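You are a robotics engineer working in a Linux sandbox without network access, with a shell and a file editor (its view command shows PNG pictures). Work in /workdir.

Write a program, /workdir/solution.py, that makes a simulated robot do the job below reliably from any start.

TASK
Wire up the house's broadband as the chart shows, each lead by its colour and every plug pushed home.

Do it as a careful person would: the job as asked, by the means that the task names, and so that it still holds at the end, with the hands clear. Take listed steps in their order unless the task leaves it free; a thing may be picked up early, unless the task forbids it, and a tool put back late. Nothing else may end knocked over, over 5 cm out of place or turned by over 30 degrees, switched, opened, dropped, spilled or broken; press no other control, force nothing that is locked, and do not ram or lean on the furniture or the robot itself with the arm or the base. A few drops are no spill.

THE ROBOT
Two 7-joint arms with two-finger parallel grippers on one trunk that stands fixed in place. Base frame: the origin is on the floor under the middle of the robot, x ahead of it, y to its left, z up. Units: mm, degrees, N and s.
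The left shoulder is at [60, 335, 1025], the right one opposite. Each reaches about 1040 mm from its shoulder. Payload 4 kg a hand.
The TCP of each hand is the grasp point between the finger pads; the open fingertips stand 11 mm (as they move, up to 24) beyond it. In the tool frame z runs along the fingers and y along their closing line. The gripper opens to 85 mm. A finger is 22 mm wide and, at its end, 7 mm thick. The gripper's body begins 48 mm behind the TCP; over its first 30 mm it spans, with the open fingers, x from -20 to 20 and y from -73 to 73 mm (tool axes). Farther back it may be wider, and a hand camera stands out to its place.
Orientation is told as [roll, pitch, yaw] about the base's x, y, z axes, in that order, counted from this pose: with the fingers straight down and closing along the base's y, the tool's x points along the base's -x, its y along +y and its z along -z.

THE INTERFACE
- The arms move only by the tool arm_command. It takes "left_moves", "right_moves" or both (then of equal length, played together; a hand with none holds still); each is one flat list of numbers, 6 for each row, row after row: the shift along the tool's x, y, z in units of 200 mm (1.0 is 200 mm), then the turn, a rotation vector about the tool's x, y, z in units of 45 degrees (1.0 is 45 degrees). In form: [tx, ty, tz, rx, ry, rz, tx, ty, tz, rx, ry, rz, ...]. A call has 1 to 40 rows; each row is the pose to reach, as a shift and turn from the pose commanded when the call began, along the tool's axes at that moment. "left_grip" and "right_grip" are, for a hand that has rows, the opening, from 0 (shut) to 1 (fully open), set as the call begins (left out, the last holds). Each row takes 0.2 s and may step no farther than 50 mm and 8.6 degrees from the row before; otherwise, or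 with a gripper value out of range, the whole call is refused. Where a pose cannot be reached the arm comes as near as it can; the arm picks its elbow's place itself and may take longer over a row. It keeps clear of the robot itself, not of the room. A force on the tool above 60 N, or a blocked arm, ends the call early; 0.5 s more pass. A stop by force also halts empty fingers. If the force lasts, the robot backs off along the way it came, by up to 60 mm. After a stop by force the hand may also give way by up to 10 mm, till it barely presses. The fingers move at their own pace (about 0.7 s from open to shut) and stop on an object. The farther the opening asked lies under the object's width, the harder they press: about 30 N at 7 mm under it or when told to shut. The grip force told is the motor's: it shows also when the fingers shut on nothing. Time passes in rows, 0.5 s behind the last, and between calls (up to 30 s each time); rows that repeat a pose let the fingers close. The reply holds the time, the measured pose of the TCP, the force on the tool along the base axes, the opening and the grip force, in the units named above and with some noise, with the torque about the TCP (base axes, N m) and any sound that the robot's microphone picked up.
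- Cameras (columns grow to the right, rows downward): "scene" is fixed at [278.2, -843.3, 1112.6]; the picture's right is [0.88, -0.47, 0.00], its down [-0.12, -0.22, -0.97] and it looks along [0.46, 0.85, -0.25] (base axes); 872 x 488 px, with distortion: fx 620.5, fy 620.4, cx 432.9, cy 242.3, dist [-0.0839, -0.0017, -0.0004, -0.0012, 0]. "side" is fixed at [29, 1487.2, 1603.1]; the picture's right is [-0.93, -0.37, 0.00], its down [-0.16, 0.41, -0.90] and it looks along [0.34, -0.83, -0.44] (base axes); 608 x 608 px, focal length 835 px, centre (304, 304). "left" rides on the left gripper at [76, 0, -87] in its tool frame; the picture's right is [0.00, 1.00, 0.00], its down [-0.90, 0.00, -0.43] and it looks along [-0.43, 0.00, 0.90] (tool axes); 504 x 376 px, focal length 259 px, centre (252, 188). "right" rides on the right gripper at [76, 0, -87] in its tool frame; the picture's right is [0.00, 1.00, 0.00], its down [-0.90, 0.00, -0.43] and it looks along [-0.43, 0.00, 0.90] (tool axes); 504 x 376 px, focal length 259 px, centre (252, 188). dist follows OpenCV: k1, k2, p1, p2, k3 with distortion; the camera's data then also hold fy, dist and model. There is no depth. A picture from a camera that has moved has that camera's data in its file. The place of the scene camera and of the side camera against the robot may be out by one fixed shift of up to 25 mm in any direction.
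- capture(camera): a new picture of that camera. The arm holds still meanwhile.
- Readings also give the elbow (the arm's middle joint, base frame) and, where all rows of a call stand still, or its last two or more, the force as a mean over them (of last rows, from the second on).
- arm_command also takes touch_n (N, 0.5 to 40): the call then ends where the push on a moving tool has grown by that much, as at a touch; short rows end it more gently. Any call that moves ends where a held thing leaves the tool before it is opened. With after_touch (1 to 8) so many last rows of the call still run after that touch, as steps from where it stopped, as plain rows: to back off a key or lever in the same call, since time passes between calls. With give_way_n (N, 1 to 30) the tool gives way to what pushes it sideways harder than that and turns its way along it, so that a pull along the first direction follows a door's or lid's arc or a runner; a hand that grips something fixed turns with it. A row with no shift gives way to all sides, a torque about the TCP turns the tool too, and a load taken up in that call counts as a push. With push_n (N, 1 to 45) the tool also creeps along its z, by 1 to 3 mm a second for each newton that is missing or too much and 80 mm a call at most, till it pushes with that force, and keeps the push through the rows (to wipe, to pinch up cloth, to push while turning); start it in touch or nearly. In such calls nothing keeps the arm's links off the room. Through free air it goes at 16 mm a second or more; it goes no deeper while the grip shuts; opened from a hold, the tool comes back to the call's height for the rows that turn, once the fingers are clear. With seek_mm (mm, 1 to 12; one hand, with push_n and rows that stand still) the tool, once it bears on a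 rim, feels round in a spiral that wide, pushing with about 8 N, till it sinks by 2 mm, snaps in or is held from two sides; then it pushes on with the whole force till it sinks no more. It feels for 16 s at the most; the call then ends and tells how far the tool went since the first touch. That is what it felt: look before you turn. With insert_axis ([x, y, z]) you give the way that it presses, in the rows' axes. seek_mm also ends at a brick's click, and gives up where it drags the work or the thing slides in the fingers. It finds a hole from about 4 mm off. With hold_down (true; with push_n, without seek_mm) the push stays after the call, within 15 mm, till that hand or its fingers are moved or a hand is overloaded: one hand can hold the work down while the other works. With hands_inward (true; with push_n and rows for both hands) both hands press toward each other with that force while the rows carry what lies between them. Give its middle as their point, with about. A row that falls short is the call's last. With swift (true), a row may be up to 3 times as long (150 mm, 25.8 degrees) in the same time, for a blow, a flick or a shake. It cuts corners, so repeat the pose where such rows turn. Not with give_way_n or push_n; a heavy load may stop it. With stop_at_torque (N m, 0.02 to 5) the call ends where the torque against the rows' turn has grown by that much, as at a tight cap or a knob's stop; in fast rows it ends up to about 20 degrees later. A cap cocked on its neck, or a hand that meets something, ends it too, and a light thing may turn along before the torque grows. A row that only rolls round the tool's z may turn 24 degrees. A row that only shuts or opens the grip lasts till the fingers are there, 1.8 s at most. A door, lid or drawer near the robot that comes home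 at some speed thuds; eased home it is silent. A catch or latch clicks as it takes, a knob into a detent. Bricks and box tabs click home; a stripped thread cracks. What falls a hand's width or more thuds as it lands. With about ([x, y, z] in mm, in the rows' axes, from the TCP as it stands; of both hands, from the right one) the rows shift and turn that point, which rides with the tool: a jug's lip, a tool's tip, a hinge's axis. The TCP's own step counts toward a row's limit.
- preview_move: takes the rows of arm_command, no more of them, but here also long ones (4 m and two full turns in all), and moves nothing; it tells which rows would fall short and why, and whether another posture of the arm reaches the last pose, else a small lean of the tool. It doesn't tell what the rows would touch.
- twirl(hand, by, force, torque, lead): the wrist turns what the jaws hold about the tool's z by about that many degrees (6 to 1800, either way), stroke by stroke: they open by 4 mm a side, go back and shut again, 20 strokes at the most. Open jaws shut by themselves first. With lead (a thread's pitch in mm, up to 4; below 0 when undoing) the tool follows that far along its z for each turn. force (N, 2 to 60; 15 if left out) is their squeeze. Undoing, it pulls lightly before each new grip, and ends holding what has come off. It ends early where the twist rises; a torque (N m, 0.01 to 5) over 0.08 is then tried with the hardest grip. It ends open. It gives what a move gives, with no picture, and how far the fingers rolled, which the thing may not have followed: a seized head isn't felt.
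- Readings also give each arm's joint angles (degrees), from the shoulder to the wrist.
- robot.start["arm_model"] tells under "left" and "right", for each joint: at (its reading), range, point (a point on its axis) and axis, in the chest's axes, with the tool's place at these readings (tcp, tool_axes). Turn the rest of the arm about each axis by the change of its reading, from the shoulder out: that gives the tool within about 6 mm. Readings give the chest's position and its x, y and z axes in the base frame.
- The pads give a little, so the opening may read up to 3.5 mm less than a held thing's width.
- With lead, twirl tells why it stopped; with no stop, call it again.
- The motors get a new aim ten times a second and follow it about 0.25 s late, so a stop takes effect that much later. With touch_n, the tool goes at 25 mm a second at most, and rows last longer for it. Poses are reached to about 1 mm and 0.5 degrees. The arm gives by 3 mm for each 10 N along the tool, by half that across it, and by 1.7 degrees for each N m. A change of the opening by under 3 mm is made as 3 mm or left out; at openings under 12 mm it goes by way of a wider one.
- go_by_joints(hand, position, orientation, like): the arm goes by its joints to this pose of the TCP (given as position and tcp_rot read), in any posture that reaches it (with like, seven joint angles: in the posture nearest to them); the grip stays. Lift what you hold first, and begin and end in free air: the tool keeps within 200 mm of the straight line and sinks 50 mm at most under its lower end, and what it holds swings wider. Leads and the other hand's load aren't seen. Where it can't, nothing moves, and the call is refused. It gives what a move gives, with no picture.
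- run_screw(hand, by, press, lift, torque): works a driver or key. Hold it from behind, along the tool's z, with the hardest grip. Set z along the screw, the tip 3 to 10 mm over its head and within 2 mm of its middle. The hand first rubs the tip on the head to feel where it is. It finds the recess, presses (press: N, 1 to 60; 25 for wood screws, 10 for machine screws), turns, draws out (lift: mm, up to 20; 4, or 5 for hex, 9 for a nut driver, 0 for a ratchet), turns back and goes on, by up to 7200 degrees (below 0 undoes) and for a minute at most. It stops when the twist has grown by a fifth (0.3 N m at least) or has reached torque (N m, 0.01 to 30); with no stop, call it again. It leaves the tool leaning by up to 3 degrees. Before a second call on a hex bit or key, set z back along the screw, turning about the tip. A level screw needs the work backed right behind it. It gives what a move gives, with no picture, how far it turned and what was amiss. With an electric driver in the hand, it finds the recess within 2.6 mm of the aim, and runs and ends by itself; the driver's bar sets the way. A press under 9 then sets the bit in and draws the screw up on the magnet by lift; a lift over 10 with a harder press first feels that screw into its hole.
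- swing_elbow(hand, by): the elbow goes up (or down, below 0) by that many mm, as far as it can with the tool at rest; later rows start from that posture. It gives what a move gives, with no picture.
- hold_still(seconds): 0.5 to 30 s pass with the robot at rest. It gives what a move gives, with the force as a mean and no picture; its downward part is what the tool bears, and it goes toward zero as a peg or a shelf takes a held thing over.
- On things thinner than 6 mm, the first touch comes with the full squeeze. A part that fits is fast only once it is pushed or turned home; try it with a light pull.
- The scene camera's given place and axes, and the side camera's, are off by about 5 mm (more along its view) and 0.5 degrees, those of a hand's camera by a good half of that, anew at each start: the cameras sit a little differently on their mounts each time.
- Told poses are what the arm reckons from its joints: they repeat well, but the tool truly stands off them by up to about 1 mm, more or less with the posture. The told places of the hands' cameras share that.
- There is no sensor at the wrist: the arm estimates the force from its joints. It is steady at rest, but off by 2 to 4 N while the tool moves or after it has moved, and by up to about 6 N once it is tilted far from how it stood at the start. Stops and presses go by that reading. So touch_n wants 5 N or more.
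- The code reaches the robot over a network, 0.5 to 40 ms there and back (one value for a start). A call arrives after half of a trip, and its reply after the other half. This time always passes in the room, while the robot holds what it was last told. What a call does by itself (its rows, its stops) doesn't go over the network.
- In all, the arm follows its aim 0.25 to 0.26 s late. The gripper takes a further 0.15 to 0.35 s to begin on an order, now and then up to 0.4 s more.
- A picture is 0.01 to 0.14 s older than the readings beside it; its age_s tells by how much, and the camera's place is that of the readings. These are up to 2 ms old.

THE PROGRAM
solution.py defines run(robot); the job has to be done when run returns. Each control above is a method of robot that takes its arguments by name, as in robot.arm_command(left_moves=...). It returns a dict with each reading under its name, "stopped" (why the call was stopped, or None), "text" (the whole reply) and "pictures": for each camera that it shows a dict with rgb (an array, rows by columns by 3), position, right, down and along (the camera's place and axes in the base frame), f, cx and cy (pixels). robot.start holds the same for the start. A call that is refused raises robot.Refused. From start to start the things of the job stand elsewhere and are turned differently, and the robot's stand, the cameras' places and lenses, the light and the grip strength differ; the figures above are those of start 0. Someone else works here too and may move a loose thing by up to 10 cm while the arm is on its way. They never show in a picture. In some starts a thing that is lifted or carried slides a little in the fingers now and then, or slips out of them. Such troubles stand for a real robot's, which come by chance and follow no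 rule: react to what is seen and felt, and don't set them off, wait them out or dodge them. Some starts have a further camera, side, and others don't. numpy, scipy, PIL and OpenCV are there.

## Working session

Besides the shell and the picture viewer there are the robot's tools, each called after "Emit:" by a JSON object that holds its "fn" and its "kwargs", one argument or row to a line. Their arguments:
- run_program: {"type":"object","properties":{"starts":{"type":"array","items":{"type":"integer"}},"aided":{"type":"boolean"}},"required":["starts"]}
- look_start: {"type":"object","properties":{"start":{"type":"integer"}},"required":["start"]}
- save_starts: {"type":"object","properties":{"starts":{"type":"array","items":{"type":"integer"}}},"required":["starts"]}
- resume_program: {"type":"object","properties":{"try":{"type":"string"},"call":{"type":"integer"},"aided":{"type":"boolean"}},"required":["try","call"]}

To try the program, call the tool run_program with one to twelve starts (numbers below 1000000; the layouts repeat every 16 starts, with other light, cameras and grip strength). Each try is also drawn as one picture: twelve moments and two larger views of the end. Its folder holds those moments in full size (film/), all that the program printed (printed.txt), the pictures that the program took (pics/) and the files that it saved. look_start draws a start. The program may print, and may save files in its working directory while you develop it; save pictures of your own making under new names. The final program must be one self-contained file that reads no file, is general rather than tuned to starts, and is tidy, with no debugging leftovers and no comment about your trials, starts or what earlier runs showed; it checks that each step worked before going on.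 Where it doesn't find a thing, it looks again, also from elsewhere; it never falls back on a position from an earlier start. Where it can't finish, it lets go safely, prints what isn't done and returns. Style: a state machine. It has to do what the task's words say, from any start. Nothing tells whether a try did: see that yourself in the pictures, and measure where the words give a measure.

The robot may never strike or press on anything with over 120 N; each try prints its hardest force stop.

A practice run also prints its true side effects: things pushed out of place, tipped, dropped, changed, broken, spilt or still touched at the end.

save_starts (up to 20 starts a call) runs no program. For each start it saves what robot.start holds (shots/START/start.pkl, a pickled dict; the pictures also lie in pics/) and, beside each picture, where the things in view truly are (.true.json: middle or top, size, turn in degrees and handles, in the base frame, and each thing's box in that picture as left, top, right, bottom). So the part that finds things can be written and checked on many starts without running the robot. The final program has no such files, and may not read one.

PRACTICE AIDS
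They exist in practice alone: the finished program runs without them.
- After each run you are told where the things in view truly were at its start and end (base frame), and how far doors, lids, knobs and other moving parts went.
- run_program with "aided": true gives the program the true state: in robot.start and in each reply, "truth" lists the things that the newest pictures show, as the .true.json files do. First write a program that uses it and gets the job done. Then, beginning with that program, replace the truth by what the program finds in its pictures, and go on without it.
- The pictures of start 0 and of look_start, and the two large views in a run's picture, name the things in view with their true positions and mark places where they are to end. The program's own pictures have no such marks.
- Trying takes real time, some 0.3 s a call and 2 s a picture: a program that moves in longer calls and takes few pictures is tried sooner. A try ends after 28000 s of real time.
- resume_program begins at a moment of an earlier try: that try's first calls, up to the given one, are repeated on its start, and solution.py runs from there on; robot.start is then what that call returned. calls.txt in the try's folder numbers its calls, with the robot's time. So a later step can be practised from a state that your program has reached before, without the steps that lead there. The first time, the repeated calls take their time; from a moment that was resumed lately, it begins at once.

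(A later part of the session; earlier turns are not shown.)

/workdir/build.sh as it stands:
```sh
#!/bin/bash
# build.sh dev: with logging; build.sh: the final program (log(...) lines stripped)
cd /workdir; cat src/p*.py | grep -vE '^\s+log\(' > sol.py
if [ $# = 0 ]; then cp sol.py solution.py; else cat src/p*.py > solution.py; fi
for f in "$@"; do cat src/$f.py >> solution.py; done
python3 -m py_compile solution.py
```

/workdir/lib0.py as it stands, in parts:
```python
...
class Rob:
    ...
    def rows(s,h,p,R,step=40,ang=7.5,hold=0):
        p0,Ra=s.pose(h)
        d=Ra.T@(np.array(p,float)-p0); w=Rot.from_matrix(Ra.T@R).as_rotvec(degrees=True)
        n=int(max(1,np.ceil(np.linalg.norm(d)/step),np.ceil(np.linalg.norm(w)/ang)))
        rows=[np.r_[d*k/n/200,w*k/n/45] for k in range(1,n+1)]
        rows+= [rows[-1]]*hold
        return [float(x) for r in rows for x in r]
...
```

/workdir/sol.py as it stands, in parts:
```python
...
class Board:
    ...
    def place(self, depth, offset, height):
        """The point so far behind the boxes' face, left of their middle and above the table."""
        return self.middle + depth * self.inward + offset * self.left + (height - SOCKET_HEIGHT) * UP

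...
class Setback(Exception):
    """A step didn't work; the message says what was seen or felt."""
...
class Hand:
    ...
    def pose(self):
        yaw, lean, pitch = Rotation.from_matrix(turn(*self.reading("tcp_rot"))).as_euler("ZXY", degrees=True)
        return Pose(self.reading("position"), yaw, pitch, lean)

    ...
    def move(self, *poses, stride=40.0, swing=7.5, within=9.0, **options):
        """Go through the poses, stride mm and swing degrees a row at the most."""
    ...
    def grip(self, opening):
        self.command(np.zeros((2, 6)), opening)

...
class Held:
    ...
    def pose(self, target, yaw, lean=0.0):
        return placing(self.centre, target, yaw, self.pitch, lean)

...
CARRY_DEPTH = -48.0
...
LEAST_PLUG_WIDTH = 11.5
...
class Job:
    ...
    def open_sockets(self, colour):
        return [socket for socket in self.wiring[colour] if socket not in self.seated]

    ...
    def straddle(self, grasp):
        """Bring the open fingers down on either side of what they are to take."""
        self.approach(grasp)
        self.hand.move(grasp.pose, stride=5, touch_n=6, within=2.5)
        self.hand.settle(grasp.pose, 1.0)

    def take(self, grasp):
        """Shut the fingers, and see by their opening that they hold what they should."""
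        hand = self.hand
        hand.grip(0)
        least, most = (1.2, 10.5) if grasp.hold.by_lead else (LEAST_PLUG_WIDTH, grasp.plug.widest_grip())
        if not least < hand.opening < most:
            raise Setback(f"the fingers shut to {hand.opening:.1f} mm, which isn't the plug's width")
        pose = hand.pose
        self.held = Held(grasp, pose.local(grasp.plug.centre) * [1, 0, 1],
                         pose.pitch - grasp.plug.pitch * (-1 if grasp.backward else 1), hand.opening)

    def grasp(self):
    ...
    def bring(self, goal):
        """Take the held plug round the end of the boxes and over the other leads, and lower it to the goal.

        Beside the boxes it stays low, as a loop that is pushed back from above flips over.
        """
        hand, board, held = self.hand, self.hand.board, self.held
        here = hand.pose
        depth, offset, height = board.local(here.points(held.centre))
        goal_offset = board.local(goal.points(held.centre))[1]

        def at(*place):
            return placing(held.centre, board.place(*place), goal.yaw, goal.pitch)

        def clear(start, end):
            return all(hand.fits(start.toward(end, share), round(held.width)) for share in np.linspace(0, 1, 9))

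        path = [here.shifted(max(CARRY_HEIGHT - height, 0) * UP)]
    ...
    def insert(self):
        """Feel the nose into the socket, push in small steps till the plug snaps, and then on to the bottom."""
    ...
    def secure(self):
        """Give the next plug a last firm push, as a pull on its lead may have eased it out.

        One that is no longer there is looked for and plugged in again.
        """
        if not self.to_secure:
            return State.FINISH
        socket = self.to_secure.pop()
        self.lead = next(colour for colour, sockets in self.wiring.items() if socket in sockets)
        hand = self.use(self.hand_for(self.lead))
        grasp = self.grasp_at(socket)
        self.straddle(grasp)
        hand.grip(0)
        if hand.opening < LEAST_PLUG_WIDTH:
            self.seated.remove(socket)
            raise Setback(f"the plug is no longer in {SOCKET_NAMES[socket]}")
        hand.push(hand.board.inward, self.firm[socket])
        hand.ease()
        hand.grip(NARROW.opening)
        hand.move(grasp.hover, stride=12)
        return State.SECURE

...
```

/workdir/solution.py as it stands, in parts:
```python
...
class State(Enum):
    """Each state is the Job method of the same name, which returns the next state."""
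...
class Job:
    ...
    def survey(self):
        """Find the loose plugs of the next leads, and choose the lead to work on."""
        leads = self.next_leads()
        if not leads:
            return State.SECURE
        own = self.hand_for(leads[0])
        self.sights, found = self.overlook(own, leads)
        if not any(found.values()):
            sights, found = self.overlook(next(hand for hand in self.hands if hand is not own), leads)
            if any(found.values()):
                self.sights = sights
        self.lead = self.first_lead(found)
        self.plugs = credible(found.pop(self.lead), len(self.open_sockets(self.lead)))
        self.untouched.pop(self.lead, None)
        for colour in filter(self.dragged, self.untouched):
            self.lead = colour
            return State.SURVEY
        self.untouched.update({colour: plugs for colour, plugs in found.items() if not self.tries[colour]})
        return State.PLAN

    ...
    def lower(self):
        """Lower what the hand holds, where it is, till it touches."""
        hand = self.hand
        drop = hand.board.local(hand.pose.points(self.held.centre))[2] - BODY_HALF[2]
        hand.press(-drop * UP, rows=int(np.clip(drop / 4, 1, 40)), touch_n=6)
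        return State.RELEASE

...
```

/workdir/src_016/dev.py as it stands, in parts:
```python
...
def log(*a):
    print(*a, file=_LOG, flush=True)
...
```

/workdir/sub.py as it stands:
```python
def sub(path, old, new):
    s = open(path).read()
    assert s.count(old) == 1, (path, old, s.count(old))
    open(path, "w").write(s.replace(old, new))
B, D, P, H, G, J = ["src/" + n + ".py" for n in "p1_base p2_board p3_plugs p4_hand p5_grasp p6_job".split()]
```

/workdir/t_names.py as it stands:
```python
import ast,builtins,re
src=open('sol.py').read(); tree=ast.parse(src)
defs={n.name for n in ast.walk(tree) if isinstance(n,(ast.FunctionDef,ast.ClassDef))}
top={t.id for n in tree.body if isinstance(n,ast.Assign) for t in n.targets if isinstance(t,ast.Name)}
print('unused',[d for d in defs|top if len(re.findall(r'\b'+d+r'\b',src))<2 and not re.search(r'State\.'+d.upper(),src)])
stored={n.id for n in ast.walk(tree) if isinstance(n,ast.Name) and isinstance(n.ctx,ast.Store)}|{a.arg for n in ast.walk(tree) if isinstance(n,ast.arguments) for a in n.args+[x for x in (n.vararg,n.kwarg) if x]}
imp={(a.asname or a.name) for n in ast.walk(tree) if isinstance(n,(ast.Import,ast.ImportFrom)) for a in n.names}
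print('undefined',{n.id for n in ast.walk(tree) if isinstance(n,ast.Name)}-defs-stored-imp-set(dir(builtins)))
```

View /workdir/view/a.png

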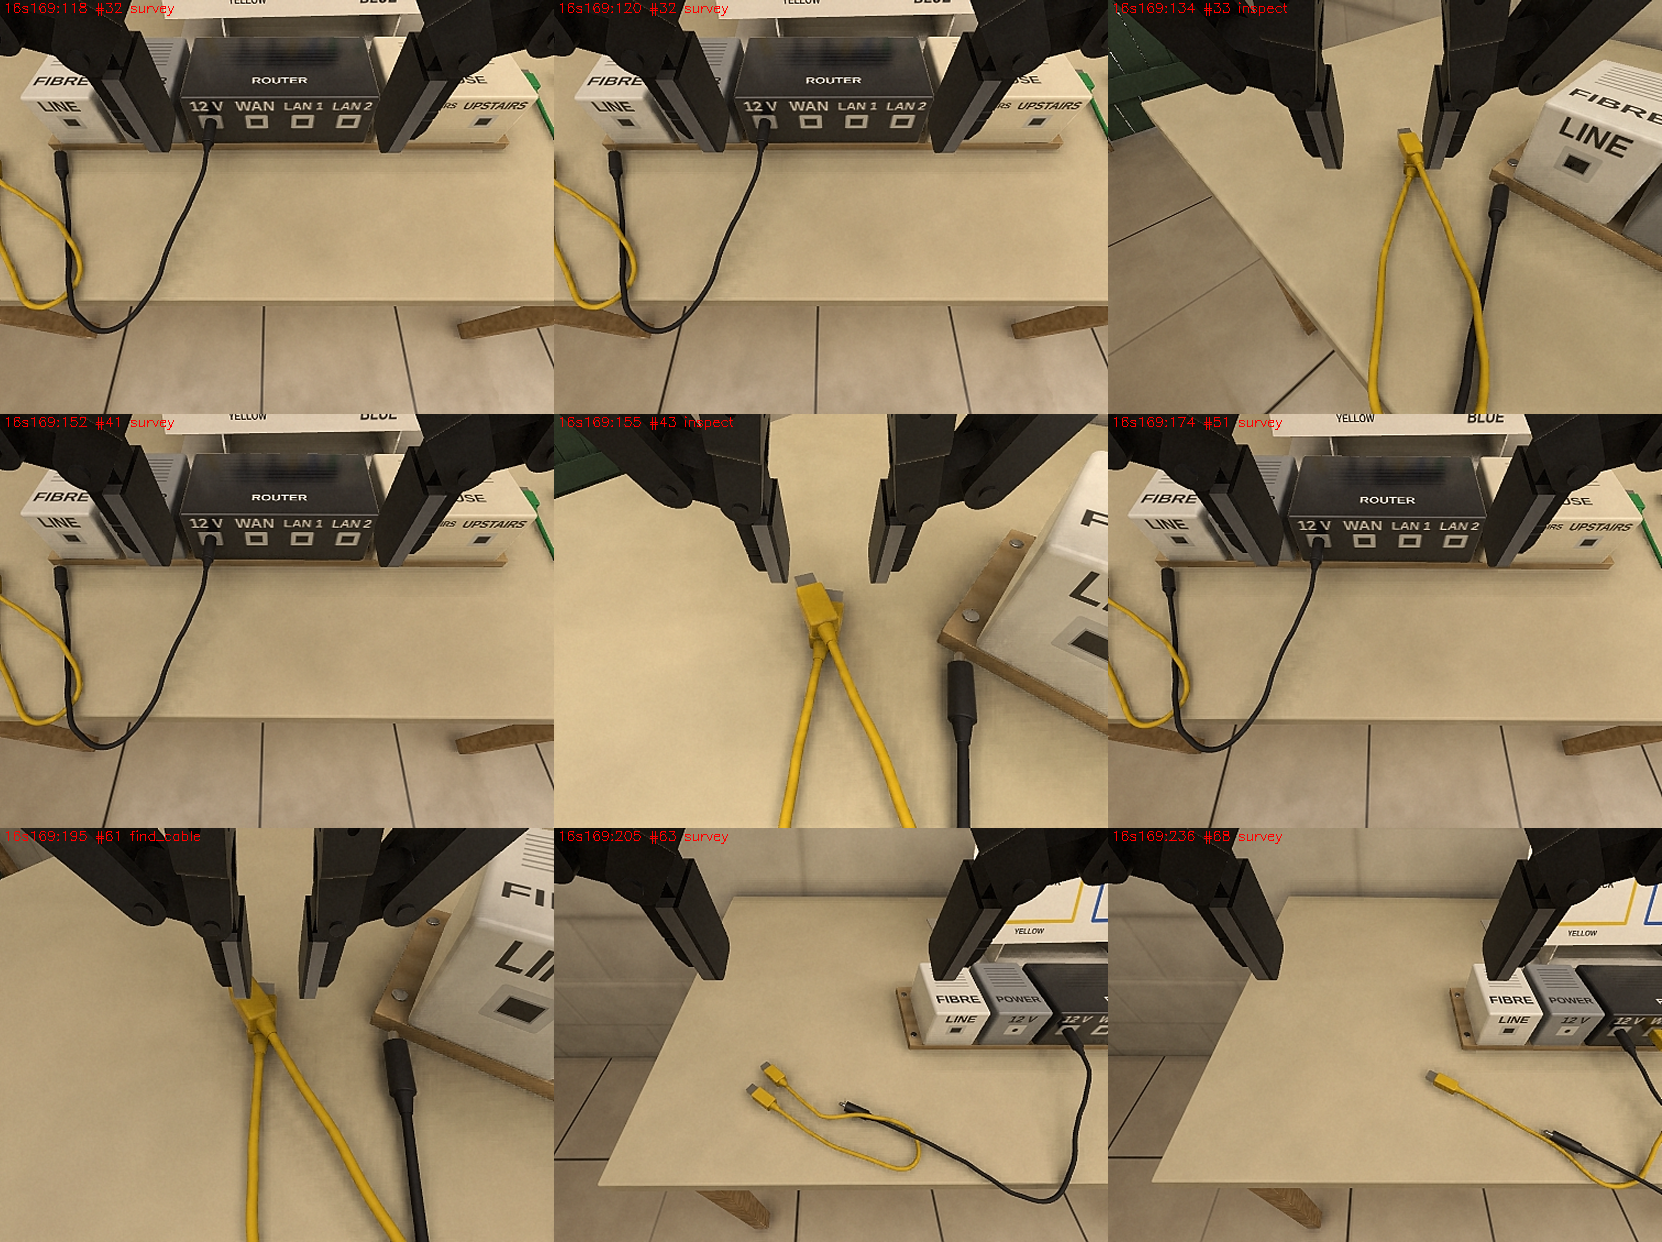

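```bash
cd /workdir && python3 - <<'EOF'
from sub import *
sub(J, '''        hand, board, held = self.hand, self.hand.board, self.held
        before = board.place(CARRY_DEPTH - 4,''', '''        hand, board, held = self.hand, self.hand.board, self.held
        if len(self.open_sockets(self.lead)) > 1:
            self.mate = None        # a loose mate is drawn along
        before = board.place(CARRY_DEPTH - 4,''')
sub(J, '''        self.hand.move(grasp.pose, stride=5, touch_n=6, within=2.5)
''', '''        self.hand.move(grasp.pose, stride=5, touch_n=6, within=6)
        if self.hand.pose.position[2] > grasp.pose.position[2] + 2.5:
            raise Setback("the fingers have met something on their way down")
''')
sub(J, '''        socket = self.to_secure.pop()
''', '''        socket = self.to_secure.pop()
        self.to_secure.insert(0, socket)
''')
sub(J, '''        hand.grip(0)
        if hand.opening < LEAST_PLUG_WIDTH:
            self.seated.remove(socket)
''', '''        hand.grip(0)
        self.to_secure.remove(socket)
        if hand.opening < LEAST_PLUG_WIDTH:
            self.seated.remove(socket)
''')
EOF
cat > t_force.py <<'EOF'
import re,glob,sys,numpy as np
for batch in sys.argv[1:]:
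    R={True:[],False:[]}; miss={True:0,False:0}; fail={True:0,False:0}; rows=[]
    for run in sorted(glob.glob(f'runs/{batch}_*')):
        cur=[]; row=[]
        for l in open(run+'/log.txt'):
            w=l.split()
            if l.startswith('INS'): cur.append((w[1],(w[2],w[3]),float(w[5]),float(w[6])))
            elif l.startswith(('HOME','SETBACK')) and cur:
                b=cur[0][0]=='black'
                if l.startswith('HOME'):
                    f=max(c[3] for c in cur if c[1]==cur[-1][1]); R[b].append(f); row.append(f"{cur[0][0][:3]}{f:.0f}"+'*'*(len({c[1] for c in cur})-1))
                else: fail[b]+=1; row.append(cur[0][0][:3]+'X')
                miss[b]+=len({c[1] for c in cur})>1; cur=[]
        rows.append(run[9:]+' '+' '.join(row))
    for b in R: print(batch,'black' if b else 'net',len(R[b]),'first-probe miss',miss[b],'fail',fail[b],'force pct',np.percentile(R[b],[10,50,90,100]))
    if batch==sys.argv[-1]: print('\n'.join(rows))
EOF
python3 t_force.py 011 013 014 016; grep -A14 "STATE insert" runs/014_start81/log.txt | grep INS | head -12 | tr '\n' ';'
```

```text
011 black 23 first-probe miss 9 fail 3 force pct [ 9. 16. 21. 23.]
011 net 72 first-probe miss 2 fail 1 force pct [13. 18. 25. 35.]
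013 black 22 first-probe miss 4 fail 3 force pct [11.  14.  23.7 26. ]
013 net 66 first-probe miss 0 fail 0 force pct [12.  16.5 22.5 28. ]
014 black 24 first-probe miss 0 fail 1 force pct [11.3 14.5 20.  22. ]
014 net 72 first-probe miss 4 fail 0 force pct [13.1 18.  25.  38. ]
016 black 24 first-probe miss 0 fail 0 force pct [10.3 15.5 19.4 23. ]
016 net 72 first-probe miss 4 fail 2 force pct [13.1 17.5 23.  41. ]
start100 bla14 bla20 yel17 yel12 gre13 gre21 blu17 blu17
start102 bla10 bla18 yelX yel31* yel20 gre16 gre16 blu19 blu18
start104 bla10 bla16 yel17 yel22 gre15 gre14 blu16 blu17
start107 bla18 bla14 yel16 yel28 gre14 gre19 blu10 blu18
start109 bla12 bla16 yel16 yel14 gre15 gre23 blu22 blu20
start110 bla16 bla13 yel23 yel18 gre14 gre26 blu15 blu17
start111 bla11 bla10 yel19 yel12 gre15 gre21 blu20 blu22
start113 bla17 bla11 yel16 yel14 gre18 gre22 blu13 blu23
start153 bla13 yel21 bla16 yel23 gre18 gre11 blu19 blu15
start169 bla16 yelX yel41 bla17 yel19 gre18 gre21 blu15 blu25
start97 bla15 bla14 yel19 yel12 gre16* gre16 blu19 blu19
start98 bla20 bla23 yel23 yel16 gre16 gre28 blu14 blu11
INS black 0 1 short 7.0 14;INS black 0 1 short 5.2 16;INS black 0 1 short 4.4 20;INS black 0 1 short 3.7 25;INS black 0 1 short 2.7 29;INS black 0 1 short 6.5 9;INS black 0 1 short 4.8 12;INS black 0 1 short 4.2 17;INS black 0 1 short 3.0 22;INS black 0 1 short -0.6 20;INS black 0 1 short 4.7 6;INS black 0 1 short 3.8 9;
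```

```bash
cd /workdir && for r in runs/014_* runs/016_*; do grep -E "^(INS|HELD|HOME) |SETBACK|STATE grasp" $r/log.txt | awk -v r=$(basename $r) '{ if ($1=="INS") {s=s sprintf("[%s,%s %s/%s] ", $3,$4,$6,$7); if ($3!="0"||$4!="1") p=1} else if ($1=="HELD") {h=$0; s=""; p=0} else if ($1=="STATE") {g=$(NF-4) " " $(NF-3) " " $(NF-2) " " $(NF-1)} else { if (p) print r, g, h, s, $1; p=0; s=""} }' | cut -c1-330; done; python3 t_bias.py 014 016 | tail -4; python3 t_bias.py 011 013 | tail -4
```

```text
014_start105 hold2 hp-10 sw0 l0 HELD yellow [0.4 1.1 0.3] 0.8 0.96 [0,1 7.6/8] [0,1 7.4/14] [0,1 7.2/20] [0,3 7.6/8] [0,3 6.6/11] [0,3 4.6/14] [0,3 4.4/19] [0,3 4.2/25] [0,3 4.2/31] [0,3 -1.5/25]  HOME
014_start121 hold0 hp-14 sw0 l0 HELD yellow [ 0.3 -0.   0.2] 0.5 0.96 [0,1 7.8/7] [0,1 6.8/11] [0,1 5.7/16] [0,1 5.6/20] [0,3 7.3/7] [0,3 6.7/12] [0,3 5.7/17] [0,3 5.6/21] [0,-1 12.1/17] [0,-1 12.0/22] [2,1 7.6/7] [2,1 6.5/12] [2,1 5.7/16] [2,1 4.5/21] [2,1 4.3/26] [2,1 0.3/23]  HOME
014_start137 hold0 hp-18 sw0 l0 HELD green [ 0.9 -0.   0.7] 1.1 0.87 [0,1 8.8/7] [0,1 8.4/12] [0,1 7.8/19] [0,3 7.4/7] [0,3 6.7/11] [0,3 5.4/14] [0,3 2.9/14] [0,3 1.1/17]  HOME
014_start85 hold0 hp-23 sw0 l0 HELD yellow [-0.2  0.3 -0.2] -5.0 0.97 [0,1 8.3/6] [0,1 6.6/9] [0,1 6.5/15] [0,1 6.4/19] [0,3 12.6/15] [0,3 6.5/4] [0,3 6.0/13] [0,3 5.4/16] [0,3 4.8/22] [0,3 3.7/25] [0,3 -0.4/21]  HOME
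016_start102 hold0 hp-23 sw-24 l12 HELD yellow [-1.  -0.3 -0.7] 3.3 0.95 [0,1 11.5/15] [0,1 8.4/14] [0,1 8.2/20] [0,3 9.5/9] [0,3 8.5/15] [0,3 8.3/21] [0,-1 14.1/16] [0,-1 13.9/23] [2,1 9.2/5] [2,1 8.4/8] [2,1 7.6/12] [2,1 7.4/17] [2,1 6.6/23] [-2,1 15.5/18] [-2,1 15.4/23] [0,5 15.4/19] [0,-3 14.6/20]  SETBACK
016_start102 hold0 hp-14 sw-0 l17 HELD yellow [-0.1 -0.4 -0.1] 1.8 0.95 [0,1 8.2/9] [0,1 5.9/11] [0,1 5.8/16] [0,1 5.6/22] [0,3 8.0/6] [0,3 5.3/10] [0,3 5.2/15] [0,3 5.0/21] [0,3 4.8/25] [0,3 4.8/31] [0,3 1.0/24] [0,3 -2.3/28]  HOME
016_start169 hold2 hp-10 sw0 l0 HELD yellow [-0.5  0.3 -0.3] -0.0 0.96 [0,1 8.8/10] [0,1 7.7/15] [0,1 7.5/20] [0,3 8.4/8] [0,3 7.7/12] [0,3 7.5/19] [0,-1 8.1/6] [0,-1 6.1/8] [0,-1 5.9/14] [0,-1 5.6/21] [2,1 8.0/7] [2,1 5.4/8] [2,1 5.0/14] [2,1 4.9/20] [2,1 4.7/25] [2,1 4.4/31] [2,1 4.0/36] [2,1 3.8/40] [2,1 3.5/40] [2,1 3.2/40] 
016_start97 hold0 hp-18 sw0 l0 HELD green [0.9 0.1 0.7] -3.1 0.86 [0,1 8.0/8] [0,1 6.5/10] [0,1 6.2/16] [0,1 5.6/21] [0,3 7.3/6] [0,3 5.6/9] [0,3 4.2/12] [0,3 3.2/15] [0,3 0.7/16]  HOME
016_start98 bla +0.0 -1.5  | bla +0.9 -0.6* | blu -0.8 -0.8  | blu -1.1 -0.4  | gre -0.9 -1.0* | gre -0.9 -1.2  | yel -0.1 -0.4  | yel -0.2 -0.6 
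(True, 'l') 48 mean [-0.46 -1.08 -3.07 -0.9  -0.66  5.7 ] sd [0.74 0.51 1.59 0.43 0.32 0.72] corr z with pitch,x,z [np.float64(0.11), np.float64(-0.01), np.float64(-0.02)] [ 0.03 -0.97]
(False, 'l') 48 mean [-0.31 -0.92  0.79  0.15  0.11  7.53] sd [0.64 0.55 1.54 0.34 0.25 0.82] corr z with pitch,x,z [np.float64(0.17), np.float64(0.31), np.float64(0.27)] [ 0.06 -0.97]
(False, 'r') 96 mean [ 0.17 -0.9   1.06  0.26  0.19  7.14] sd [0.57 0.41 1.45 0.38 0.28 0.82] corr z with pitch,x,z [np.float64(-0.22), np.float64(0.23), np.float64(0.21)] [-0.06 -0.83]
013_start89 bla +0.3 +0.5  | bla -0.4 -1.4* | blu +0.1 -0.6  | blu -0.1 -0.2* | gre +0.1 +0.1* | gre +0.4 +0.0 
(True, 'l') 45 mean [-0.47 -0.2  -2.8  -0.68 -0.49  6.49] sd [0.68 0.57 1.56 0.4  0.29 1.03] corr z with pitch,x,z [np.float64(0.07), np.float64(0.32), np.float64(0.34)] [ 0.03 -0.13]
(False, 'l') 42 mean [-0.21 -0.13  0.23  0.14  0.11  7.55] sd [0.57 0.45 1.36 0.59 0.42 0.96] corr z with pitch,x,z [np.float64(-0.05), np.float64(0.36), np.float64(0.34)] [-0.02 -0.13]
(False, 'r') 96 mean [ 0.36 -0.17  0.39  0.37  0.26  7.03] sd [0.43 0.51 1.88 0.37 0.26 0.89] corr z with pitch,x,z [np.float64(0.27), np.float64(0.04), np.float64(0.05)] [ 0.07 -0.2 ]
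```

```bash
cd /workdir && python3 - <<'EOF'
from sub import *
sub(J, '''        for colour in filter(self.dragged, self.untouched):
            self.lead = colour
            return State.SURVEY
''', '''        dragged = next(filter(self.dragged, self.untouched), None)
        if dragged:
            self.lead = dragged
            return State.SURVEY
''')
sub(J, '''        socket = self.to_secure.pop()
        self.to_secure.insert(0, socket)
''', '''        socket = self.to_secure.pop()
        self.to_secure.insert(0, socket)        # after a setback it comes again, behind the others
''')
EOF
./build.sh && awk 'length>120' solution.py; python3 t_names.py; grep -nE "log\(|open\(|pickle|truth|TODO" solution.py; wc -l solution.py; n=$(grep -n "^class State" solution.py | cut -d: -f1); sed -n "$((n-30)),$((n+215))p" solution.py
```

```text
unused []
undefined {'setback', 'stride'}
176:    shade = np.log(view.grey() + 8)
1504 solution.py

# A lead that takes more tries than a round has waits till the others have had theirs.
ROUNDS = 3
TRIES_PER_ROUND = 9
MOST_STEPS = 700
CARRY_HEIGHT = 76.0
CARRY_DEPTH = -48.0
CORNER_OFFSET = 345.0
LEAST_PLUG_WIDTH = 11.5
# A plug that is further than this from home and won't go on under a light push has met the rim or is jammed.
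ENTERED = 5.5
LIGHT_PUSH = 19.0
MOST_PUSH = 48.0
# Where to aim, one try after another, as (left, up). The nose dips under the push, so the first aim is high.
PROBES = ((0, 1), (0, 3), (0, -1), (2, 1), (-2, 1), (0, 5), (0, -3))
# Ways to lay down a plug that didn't lie flat: (1 on its own side of its mate or -1 on the other, lean).
TURNOVERS = ((1, 0), (-1, 0), (1, 55), (1, -55))
# The left hand's views; the right hand's are their mirror images.
# To find the board, as (x, y, z, pitch) of the hand:
BOARD_VIEWS = ((560, 60, 950, -25), (520, 0, 980, -25), (580, 130, 940, -35), (480, 60, 1000, -15))
# To calibrate on the sockets, as (offset looked at, distance, yaw, pitch, lean):
SOCKET_VIEWS = ((40, 170, 0, -45, 0), (30, 190, 35, -20, 0), (120, 190, -35, -20, 0),
                (150, 200, 0, -12, 20), (140, 190, 0, -25, -20))
# To read the chart, as (depth, offset, height, pitch) of the hand:
CHART_VIEWS = ((-90, 20, 215, -58), (-130, 90, 240, -55), (-60, -30, 200, -62))
# To look for a plug that the usual views don't show, as (depth and offset looked at, yaw, pitch):
FURTHER_VIEWS = ((160, 400, 0, -28), (0, 520, 25, -20), (-90, 330, -50, -10),
                 (-70, 120, -40, -12), (-90, 250, 50, -10), (-120, 0, 0, -5))


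class State(Enum):
    """Each state is the Job method of the same name, which returns the next state."""
    READY = auto()
    CALIBRATE = auto()
    READ_CHART = auto()
    SURVEY = auto()
    PLAN = auto()
    INSPECT = auto()
    FIND_CABLE = auto()
    GRASP = auto()
    SWEEP = auto()
    CARRY = auto()
    INSERT = auto()
    WITHDRAW = auto()
    HOIST = auto()
    SET_DOWN = auto()
    LOWER = auto()
    RELEASE = auto()
    RECOVER = auto()
    SECURE = auto()
    FINISH = auto()
    DONE = auto()


class Job:
    def __init__(self, robot):
        self.robot = robot
        self.wiring = None          # colour -> its two sockets
        self.seated = set()         # sockets whose plug is home
        self.firm = {}              # socket -> how far the hand lagged while it pushed the plug right home
        self.to_secure = []         # sockets whose plug is still to get its last push
        self.hands = [Hand(robot, "right", self.seated), Hand(robot, "left", self.seated)]
        self.hand = self.hands[0]
        self.tries = Counter()      # by colour
        self.turnovers = Counter()  # by socket
        self.misses = []            # (place, hold) of the grasps that failed since a lead was last moved
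        self.untouched = {}         # colour -> its plugs as first seen, for the leads not yet worked on
        self.lead = None            # the colour being worked on
        self.sights, self.plugs = [], []
        self.plug = self.mate = self.socket = self.grasp_plan = self.held = None
        self.only_move = False      # the plug is to be laid down, not plugged in
        self.retaken = False        # the plug was laid down for a better grip; the next one is judged less strictly

    def run(self):
        state = State.READY
        for _ in range(MOST_STEPS):
            try:
                state = getattr(self, state.name.lower())()
            except (Setback, self.robot.Refused) as setback:
                print(f"{state.name.lower()} ({self.lead}): {setback}")
                state = self.after_setback(state)
            if state is State.DONE:
                return
        self.finish()

    def after_setback(self, state):
        if state is State.FINISH:
            return State.DONE
        if state in (State.READY, State.CALIBRATE, State.READ_CHART, State.SURVEY, State.RECOVER, State.SECURE):
            self.tries[None] += 1
        if self.tries[None] > 8:
            return State.FINISH
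        if self.wiring is None:
            return state
        if state is State.INSPECT:
            self.misses += [(self.plug.centre, hold) for hold in HOLDS]
        if state is State.GRASP:
            self.misses.append((self.grasp_plan.plug.centre, self.grasp_plan.hold))
        if state is State.INSERT:
            return State.WITHDRAW
        if self.still_held() and state is not State.LOWER:
            return State.SET_DOWN if state is State.CARRY else State.LOWER
        return State.RECOVER

    def open_sockets(self, colour):
        return [socket for socket in self.wiring[colour] if socket not in self.seated]

    def span(self, colour):
        return np.ptp(SOCKET_OFFSETS[self.wiring[colour]])

    def hand_for(self, colour):
        return self.hands[int(SOCKET_OFFSETS[self.wiring[colour]].mean() > 0)]

    def rise(self, hand):
        """The pose straight above the hand from which it clears the boxes."""
        table = hand.board.table if hand.board else TABLE_GUESS
        return hand.pose.shifted(max(table + SAFE_HEIGHT - hand.pose.position[2], 0.0) * UP)

    def use(self, hand):
        """Work with this hand, the other waiting at its home."""
        for other in self.hands:
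            if other is not hand and not other.at_home:
                other.move(self.rise(other), other.home, within=30)
        self.hand = hand
        return hand

    def ready(self):
        for hand in self.hands:
            hand.take_posture()
        return State.CALIBRATE

    def calibrate(self):
        """Each hand finds the board, then sees its sockets from all sides to learn how its camera sits."""
        for hand in self.hands:
            side = self.use(hand).side
            for x, y, z, pitch in BOARD_VIEWS:
                hand.move(Pose(np.array([x, y * side, z], float), 0, pitch), opening=FULL_OPENING, within=30)
                view = hand.view()
                hand.board, hand.sightings = find_board(view), []
                if hand.board and hand.learn_board(view, 5) >= 3:
                    break
            else:
                raise Setback(f"the {hand.name} camera doesn't find the sockets")
            for offset, distance, yaw, pitch, lean in SOCKET_VIEWS:
                targets = [hand.board.place(0, (offset + out) * side, SOCKET_HEIGHT) for out in (0, 40, 80, 120)]
                poses = (looking(target, distance, yaw * side, pitch, lean * side) for target in targets)
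                for pose in itertools.islice(filter(hand.reaches, poses), 1):
                    hand.move(pose, within=30)
                    hand.learn_board(hand.view(), 7)
            if len(hand.sightings) < 15:
                raise Setback(f"the {hand.name} camera saw too few sockets")
        return State.READ_CHART

    def read_chart(self):
        for hand, (depth, offset, height, pitch) in itertools.product(self.hands[::-1], CHART_VIEWS):
            pose = Pose(hand.board.place(depth, offset * hand.side, height), hand.board.yaw, pitch)
            self.use(hand).move(pose, within=30)
            self.wiring = read_chart(hand.sight())
            if self.wiring:
                for colour, sockets in self.wiring.items():
                    print(f"{colour}: " + " to ".join(SOCKET_NAMES[socket] for socket in sockets))
                return State.SURVEY
        raise Setback("the chart can't be made out")

    def viewpoints(self, hand):
        """Poses that overlook the hand's half of the table: two usual ones, then further ones."""
        board, side = hand.board, hand.side
        middle = Pose(board.place(-170, 140 * side, 260), board.yaw, -8)
        further = [looking(board.place(depth, offset * side, 0), 300, yaw * side, pitch)
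                   for depth, offset, yaw, pitch in FURTHER_VIEWS]
        return [middle, hand.home] + [pose for pose in further if hand.reaches(pose)]

    def overlook(self, hand, leads):
        """Take sights from one viewpoint after another till the loose plugs of these leads have shown clearly."""
        sights, found = [], {colour: [] for colour in leads}
        for pose in self.viewpoints(self.use(hand)):
            hand.move(self.rise(hand), pose, opening=FULL_OPENING, within=30)
            if hand.at_home and not hand.in_posture:
                hand.take_posture()
            sights.append(hand.sight())
            for colour in leads:
                found[colour] = distinct(found[colour] + plugs_on_table(sights[-1], colour))
            clear = {colour: sum(plug.clear for plug in found[colour]) for colour in leads}
            if len(sights) >= 2 and all(clear[colour] >= len(self.open_sockets(colour)) for colour in leads):
                break
        return sights, found

    def next_leads(self):
        """The lead in hand, or else the waiting leads of one hand. Of half-wired leads the inner one goes first."""
        rounds = {colour: self.tries[colour] // TRIES_PER_ROUND for colour in self.wiring if self.open_sockets(colour)}
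        waiting = [colour for colour in rounds if rounds[colour] == min(rounds.values()) < ROUNDS]
        half_wired = [colour for colour in waiting if len(self.open_sockets(colour)) == 1]
        if self.lead in waiting:
            return [min(half_wired, key=self.span) if self.lead in half_wired else self.lead]
        return ([colour for colour in waiting if self.hand_for(colour) is self.hand]
                or [colour for colour in waiting if self.hand_for(colour) is not self.hand])

    def survey(self):
        """Find the loose plugs of the next leads, and choose the lead to work on."""
        leads = self.next_leads()
        if not leads:
            return State.SECURE
        own = self.hand_for(leads[0])
        self.sights, found = self.overlook(own, leads)
        if not any(found.values()):
            sights, found = self.overlook(next(hand for hand in self.hands if hand is not own), leads)
            if any(found.values()):
                self.sights = sights
        self.lead = self.first_lead(found)
        self.plugs = credible(found.pop(self.lead), len(self.open_sockets(self.lead)))
        self.untouched.pop(self.lead, None)
        dragged = next(filter(self.dragged, self.untouched), None)
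        if dragged:
            self.lead = dragged
            return State.SURVEY
        self.untouched.update({colour: plugs for colour, plugs in found.items() if not self.tries[colour]})
        return State.PLAN

    def dragged(self, colour):
        """Whether this lead has come along with another. It is then anchored, before it is pulled off the table."""
        before = [plug.centre for plug in self.untouched[colour]]
        now = (plug.centre for sight in self.sights for plug in plugs_on_table(sight, colour) if plug.clear)
        return len(before) > 1 and any(np.linalg.norm(before - place, axis=1).min() > 80 for place in now)

    def first_lead(self, found):
        """The lead to wire next: the one with the freest way to the front; of two that touch, the inner one."""
        board = self.hand.board

        def way_to_go(colour):
            if not found[colour]:
                return np.inf
            depth, offset, _ = board.local(np.mean([plug.points([-115, 0, 0]) for plug in found[colour][:2]], axis=0))
            return depth + 1.5 * max(abs(offset), CORNER_OFFSET * (depth > 0))

        if any(touching(sight, *pair) for sight in self.sights for pair in itertools.combinations(found, 2)):
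            return min(found, key=self.span)
        return min(found, key=way_to_go)

    def untried(self, plug, holds=HOLDS):
        """The holds that haven't yet failed on the plug where it lies."""
        failed = [hold for place, hold in self.misses if np.linalg.norm(place - plug.centre) < 15]
        return [hold for hold in holds if hold not in failed]

    def plan(self):
        """Choose a plug and its socket: the inner plug first, to the far socket, so the lead doesn't cross itself."""
        board, side = self.hand.board, self.hand_for(self.lead).side
```

```bash
cd /workdir && python3 - <<'EOF'
from sub import *
sub(J, "MOST_STEPS = 700\n", "MOST_STEPS = 700\nMOST_FAULTS = 8\n")
sub(J, '''        self.turnovers = Counter()  # by socket
''', '''        self.turnovers = Counter()  # by socket
        self.faults = 0             # setbacks that count as no lead's try
''')
sub(J, '''            self.tries[None] += 1
        if self.tries[None] > 8:''', '''            self.faults += 1
        if self.faults > MOST_FAULTS:''')
sub(J, '''                print(f"{state.name.lower()} ({self.lead}): {setback}")''', '''                print(f"{state.name.lower()} ({self.lead or 'board'}): {setback}")''')
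EOF
./build.sh && awk 'length>120' solution.py; python3 t_names.py; rm -rf src_017; cp -r src src_017; cp solution.py final_017.py; n=$(grep -n "    def plan(self)" solution.py | cut -d: -f1); sed -n "$n,\$p" solution.py | sed -n 60,330p
```

```text
unused []
undefined {'stride', 'setback'}

        self.grasp_plan = best_grasp(self.sights)
        if self.grasp_plan is None:
            self.tries[self.lead] += 4
            self.misses = []
            raise Setback("neither a plug nor its cable can be had")
        self.approach(self.grasp_plan)
        self.grasp_plan = best_grasp([hand.sight()]) or self.grasp_plan
        return State.GRASP

    def approach(self, grasp):
        """Hover over a grasp; from afar or with much turning, by way of the height that clears the boxes."""
        hand, here = self.hand, self.hand.pose
        steps = (here.toward(grasp.hover, share) for share in (0.2, 0.4, 0.6, 0.8))
        close = np.linalg.norm(here.position - grasp.hover.position) < 150
        direct = close and all(hand.fits(pose, WIDE.opening) for pose in steps)
        by_way_of = [] if direct else [self.rise(hand), grasp.pose.shifted(SAFE_HEIGHT * UP)]
        hand.move(*by_way_of, grasp.hover, opening=grasp.hold.opening)

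    def straddle(self, grasp):
        """Bring the open fingers down on either side of what they are to take."""
        self.approach(grasp)
        self.hand.move(grasp.pose, stride=5, touch_n=6, within=6)
        if self.hand.pose.position[2] > grasp.pose.position[2] + 2.5:
            raise Setback("the fingers have met something on their way down")
        self.hand.settle(grasp.pose, 1.0)

    def take(self, grasp):
        """Shut the fingers, and see by their opening that they hold what they should."""
        hand = self.hand
        hand.grip(0)
        least, most = (1.2, 10.5) if grasp.hold.by_lead else (LEAST_PLUG_WIDTH, grasp.plug.widest_grip())
        if not least < hand.opening < most:
            raise Setback(f"the fingers shut to {hand.opening:.1f} mm, which isn't the plug's width")
        pose = hand.pose
        self.held = Held(grasp, pose.local(grasp.plug.centre) * [1, 0, 1],
                         pose.pitch - grasp.plug.pitch * (-1 if grasp.backward else 1), hand.opening)

    def grasp(self):
        hand, grasp = self.hand, self.grasp_plan
        self.straddle(grasp)
        if grasp.hold.by_lead and hand.under_lead(grasp.pose, grasp.hold.opening):
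            return State.SWEEP
        self.take(grasp)
        if self.only_move or not (self.held.insertable and hand.reaches(self.seat())):
            return State.HOIST if self.mate is None and not grasp.hold.by_lead else State.SET_DOWN
        if self.held.doubtful and not self.retaken:
            self.retaken = True
            return State.SET_DOWN
        return State.CARRY

    def sweep(self):
        """A cable under a seated plug's lead can't be lifted, so the open fingers push it out sideways."""
        hand, board = self.hand, self.hand.board
        offset = board.local(self.grasp_plan.plug.centre)[1]
        away = min(offset - SOCKET_OFFSETS[list(self.seated)], key=abs)
        hand.press(np.copysign(60, away) * board.left - 10 * board.inward, rows=12, touch_n=10)
        return State.RELEASE

    def seat(self):
        """The hand's pose at which the held plug is home."""
        board = self.hand.board
        return self.held.pose(board.socket(self.socket) - BODY_HALF[0] * board.inward, board.yaw)

    def still_held(self):
        return self.held is not None and self.hand.opening > 0.6 * self.held.width

    def check_grip(self):
        if not self.still_held():
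            raise Setback("the plug has left the fingers")

    def bring(self, goal):
        """Take the held plug round the end of the boxes and over the other leads, and lower it to the goal.

        Beside the boxes it stays low, as a loop that is pushed back from above flips over.
        """
        hand, board, held = self.hand, self.hand.board, self.held
        here = hand.pose
        depth, offset, height = board.local(here.points(held.centre))
        goal_offset = board.local(goal.points(held.centre))[1]

        def at(*place):
            return placing(held.centre, board.place(*place), goal.yaw, goal.pitch)

        def clear(start, end):
            return all(hand.fits(start.toward(end, share), round(held.width)) for share in np.linspace(0, 1, 9))

        path = [here.shifted(max(CARRY_HEIGHT - height, 0) * UP)]
        if depth > 0 or abs(offset) > CORNER_OFFSET - 30:
            corner = np.sign(offset) * max(abs(offset), CORNER_OFFSET * (depth > 0))
            for lift in (16, 45, BOX_HEIGHT + 20):
                path = [here.shifted(lift * UP), at(CARRY_DEPTH, corner, height + lift)]
                if clear(*path):
                    break
            if abs(goal_offset) < abs(corner) - 60:
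                path.append(at(CARRY_DEPTH, corner - 60 * np.sign(corner), max(height + lift, CARRY_HEIGHT)))
        if abs(goal_offset) < CORNER_OFFSET - 30 or abs(offset) < CORNER_OFFSET - 30:
            path.append(goal.shifted(max(CARRY_HEIGHT - board.local(goal.points(held.centre))[2], 0) * UP))
        # A lead that is held by its cable may be caught or come taut, so that move ends at a light pull.
        hand.move(*path, goal, stride=22, swing=6, **({"touch_n": 9} if held.grasp.hold.by_lead else {}))
        self.check_grip()

    def carry(self):
        """Bring the plug before its socket and see that it still sits in the fingers as it was taken."""
        hand, board, held = self.hand, self.hand.board, self.held
        if len(self.open_sockets(self.lead)) > 1:
            self.mate = None        # a loose mate is drawn along
        before = board.place(CARRY_DEPTH - 4, SOCKET_OFFSETS[self.socket], 36)
        shows = [placing(held.centre, before, board.yaw, pitch) for pitch in (-10, -18, held.pitch)]
        self.bring(next(filter(hand.reaches, shows), shows[-1]))
        expected = held.plug(hand.pose)
        seen = measure_held(hand.sight(), expected)
        shift = hand.pose.local(seen.centre) - held.centre
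        most_pitch = 9 if self.lead == ROUND_COLOUR else 5.5
        slid = max(np.hypot(shift[0], shift[2]) / 2.3, abs(seen.pitch - expected.pitch) / most_pitch)
        self.retaken = seen.quality < 0.6 or slid > (2 if self.retaken else 1)
        if self.retaken:
            raise Setback("the plug has slid in the fingers")
        return State.INSERT

    def insert(self):
        """Feel the nose into the socket, push in small steps till the plug snaps, and then on to the bottom."""
        hand, board, seat = self.hand, self.hand.board, self.seat()

        def short():
            return (seat.position - hand.pose.position) @ board.inward

        for left, up in PROBES:
            before = seat.shifted(left * board.left + up * UP - (nose_length(self.lead) + 5) * board.inward)
            hand.move(before, stride=8)
            hand.settle(before)
            self.check_grip()
            rest = hand.reading("force")
            hand.press(13 * board.inward, rows=5)
            for _ in range(16):
                push = (rest - hand.reading("force")) @ board.inward
                if hand.heard_snap:
                    self.firm[self.socket] = min(hand.strain @ board.inward + 6, 15)
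                    hand.push(board.inward, self.firm[self.socket])
                    self.seated.add(self.socket)
                    self.to_secure = sorted(self.seated, reverse=hand.side > 0)
                    return State.RELEASE
                self.check_grip()
                if push > (LIGHT_PUSH if short() > ENTERED else MOST_PUSH) or short() < -5:
                    break
                hand.press(3 * board.inward)
            if short() <= ENTERED:
                raise Setback("the plug doesn't snap home")
        raise Setback("the plug doesn't enter its socket")

    def grasp_at(self, socket, sag=0.0):
        """The grasp for a plug in this socket: one that is home, or one that sags so far out and down."""
        hand, board = self.hand, self.hand.board
        plug = Plug(self.lead, board.socket(socket) - (BODY_HALF[0] + sag) * board.inward - sag * UP, board.yaw)
        return next(grasp for grasp in grasps(plug, [NARROW], board.table) if hand.reaches(grasp.pose))

    def withdraw(self):
        """Draw the plug back from its socket. One that has left the fingers may hang in it, and is felt for there."""
        hand, board = self.hand, self.hand.board
        for _ in range(2):
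            hand.ease()
            if not self.still_held():
                self.held, grasp = None, self.grasp_at(self.socket, sag=4.0)
                hand.grip(grasp.hold.opening)
                self.straddle(grasp)
                self.take(grasp)
            depth = board.local(hand.pose.points(self.held.centre))[0]
            hand.move(hand.pose.shifted((CARRY_DEPTH - depth) * board.inward), stride=5, within=10)
            if self.still_held():
                return State.SET_DOWN
        raise Setback("the plug doesn't come out of its socket")

    def hoist(self):
        """A lead whose other end doesn't show may hang over the table's edge: lift it all onto the table."""
        hand, board, held = self.hand, self.hand.board, self.held
        offset = (CORNER_OFFSET + 75) * hand.side
        top = placing(held.centre, board.place(120, offset, 500), board.yaw, -55)
        hand.move(self.rise(hand), top, stride=20, touch_n=12)
        self.mate = top.position
        low = held.pose(board.place(CARRY_DEPTH, offset - 130 * hand.side, SAFE_HEIGHT), board.yaw)
        hand.move(top.shifted(-150 * UP), low, stride=15)
        self.check_grip()
        return State.SET_DOWN

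    def set_down(self):
        """Lay the plug before the boxes, pointing at them and well apart from its mate, to be taken afresh.

        The lead keeps its bend, so parting its ends lays the loop flat and turns a plug off its side.
        """
        hand, board, held = self.hand, self.hand.board, self.held
        way, lean = 1, 0
        if held.askew:
            first = int(len(self.open_sockets(self.lead)) == 1)
            way, lean = TURNOVERS[(first + self.turnovers[self.socket]) % len(TURNOVERS)]
            self.turnovers[self.socket] += 1
        wish = SOCKET_OFFSETS[self.socket]
        if self.mate is not None:
            own, mates = board.local([held.grasp.plug.centre, self.mate])[:, 1]
            wish = mates + way * np.sign(own - mates) * (190 if held.askew else 130)
        spot = free_spot(hand, self.sights, self.lead, wish, self.mate)
        yaw = np.copysign(YAW_LIMIT - 5, hand.pose.yaw) if held.grasp.backward else board.yaw
        self.bring(held.pose(spot + 30 * UP, yaw))
        leaning = held.pose(spot + 30 * UP, yaw, lean)
        if lean and hand.reaches(leaning):
            hand.move(leaning, stride=20)
        return State.LOWER

    def lower(self):
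        """Lower what the hand holds, where it is, till it touches."""
        hand = self.hand
        drop = hand.board.local(hand.pose.points(self.held.centre))[2] - BODY_HALF[2]
        hand.press(-drop * UP, rows=int(np.clip(drop / 4, 1, 40)), touch_n=6)
        return State.RELEASE

    def release(self):
        hand = self.hand
        hand.ease()
        hand.grip(26)
        self.held, self.misses = None, []
        hand.move(hand.pose.shifted(-25 * hand.pose.rotation[:, 2]), stride=12, within=10)
        hand.lift_off(self.rise(hand))
        return State.SURVEY

    def recover(self):
        """Get clear after a setback."""
        hand, self.held = self.hand, None
        hand.ease()
        hand.grip(max(hand.opening + 8, 26) if hand.opening < 60 else None)
        hand.lift_off(self.rise(hand))
        return State.SURVEY

    def secure(self):
        """Give the next plug a last firm push, as a pull on its lead may have eased it out.

        One that is no longer there is looked for and plugged in again.
        """
        if not self.to_secure:
            return State.FINISH
        socket = self.to_secure.pop()
        self.to_secure.insert(0, socket)        # after a setback it comes again, behind the others
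        self.lead = next(colour for colour, sockets in self.wiring.items() if socket in sockets)
        hand = self.use(self.hand_for(self.lead))
        grasp = self.grasp_at(socket)
        self.straddle(grasp)
        hand.grip(0)
        self.to_secure.remove(socket)
        if hand.opening < LEAST_PLUG_WIDTH:
            self.seated.remove(socket)
            raise Setback(f"the plug is no longer in {SOCKET_NAMES[socket]}")
        hand.push(hand.board.inward, self.firm[socket])
        hand.ease()
        hand.grip(NARROW.opening)
        hand.move(grasp.hover, stride=12)
        return State.SECURE

    def finish(self):
        for colour, sockets in (self.wiring or {}).items():
            for socket in self.open_sockets(colour):
                print(f"not done: the {colour} plug isn't home in {SOCKET_NAMES[socket]}")
        if not self.wiring:
            print("not done: nothing is wired, as the board or the chart couldn't be made out")
        elif len(self.seated) == len(SOCKET_NAMES):
            print("all plugs are home")
        for hand in self.hands:
            if hand.opening < 20:
                hand.ease()
                hand.grip(26)
            hand.move(self.rise(hand), hand.home, within=60)
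        return State.DONE
```

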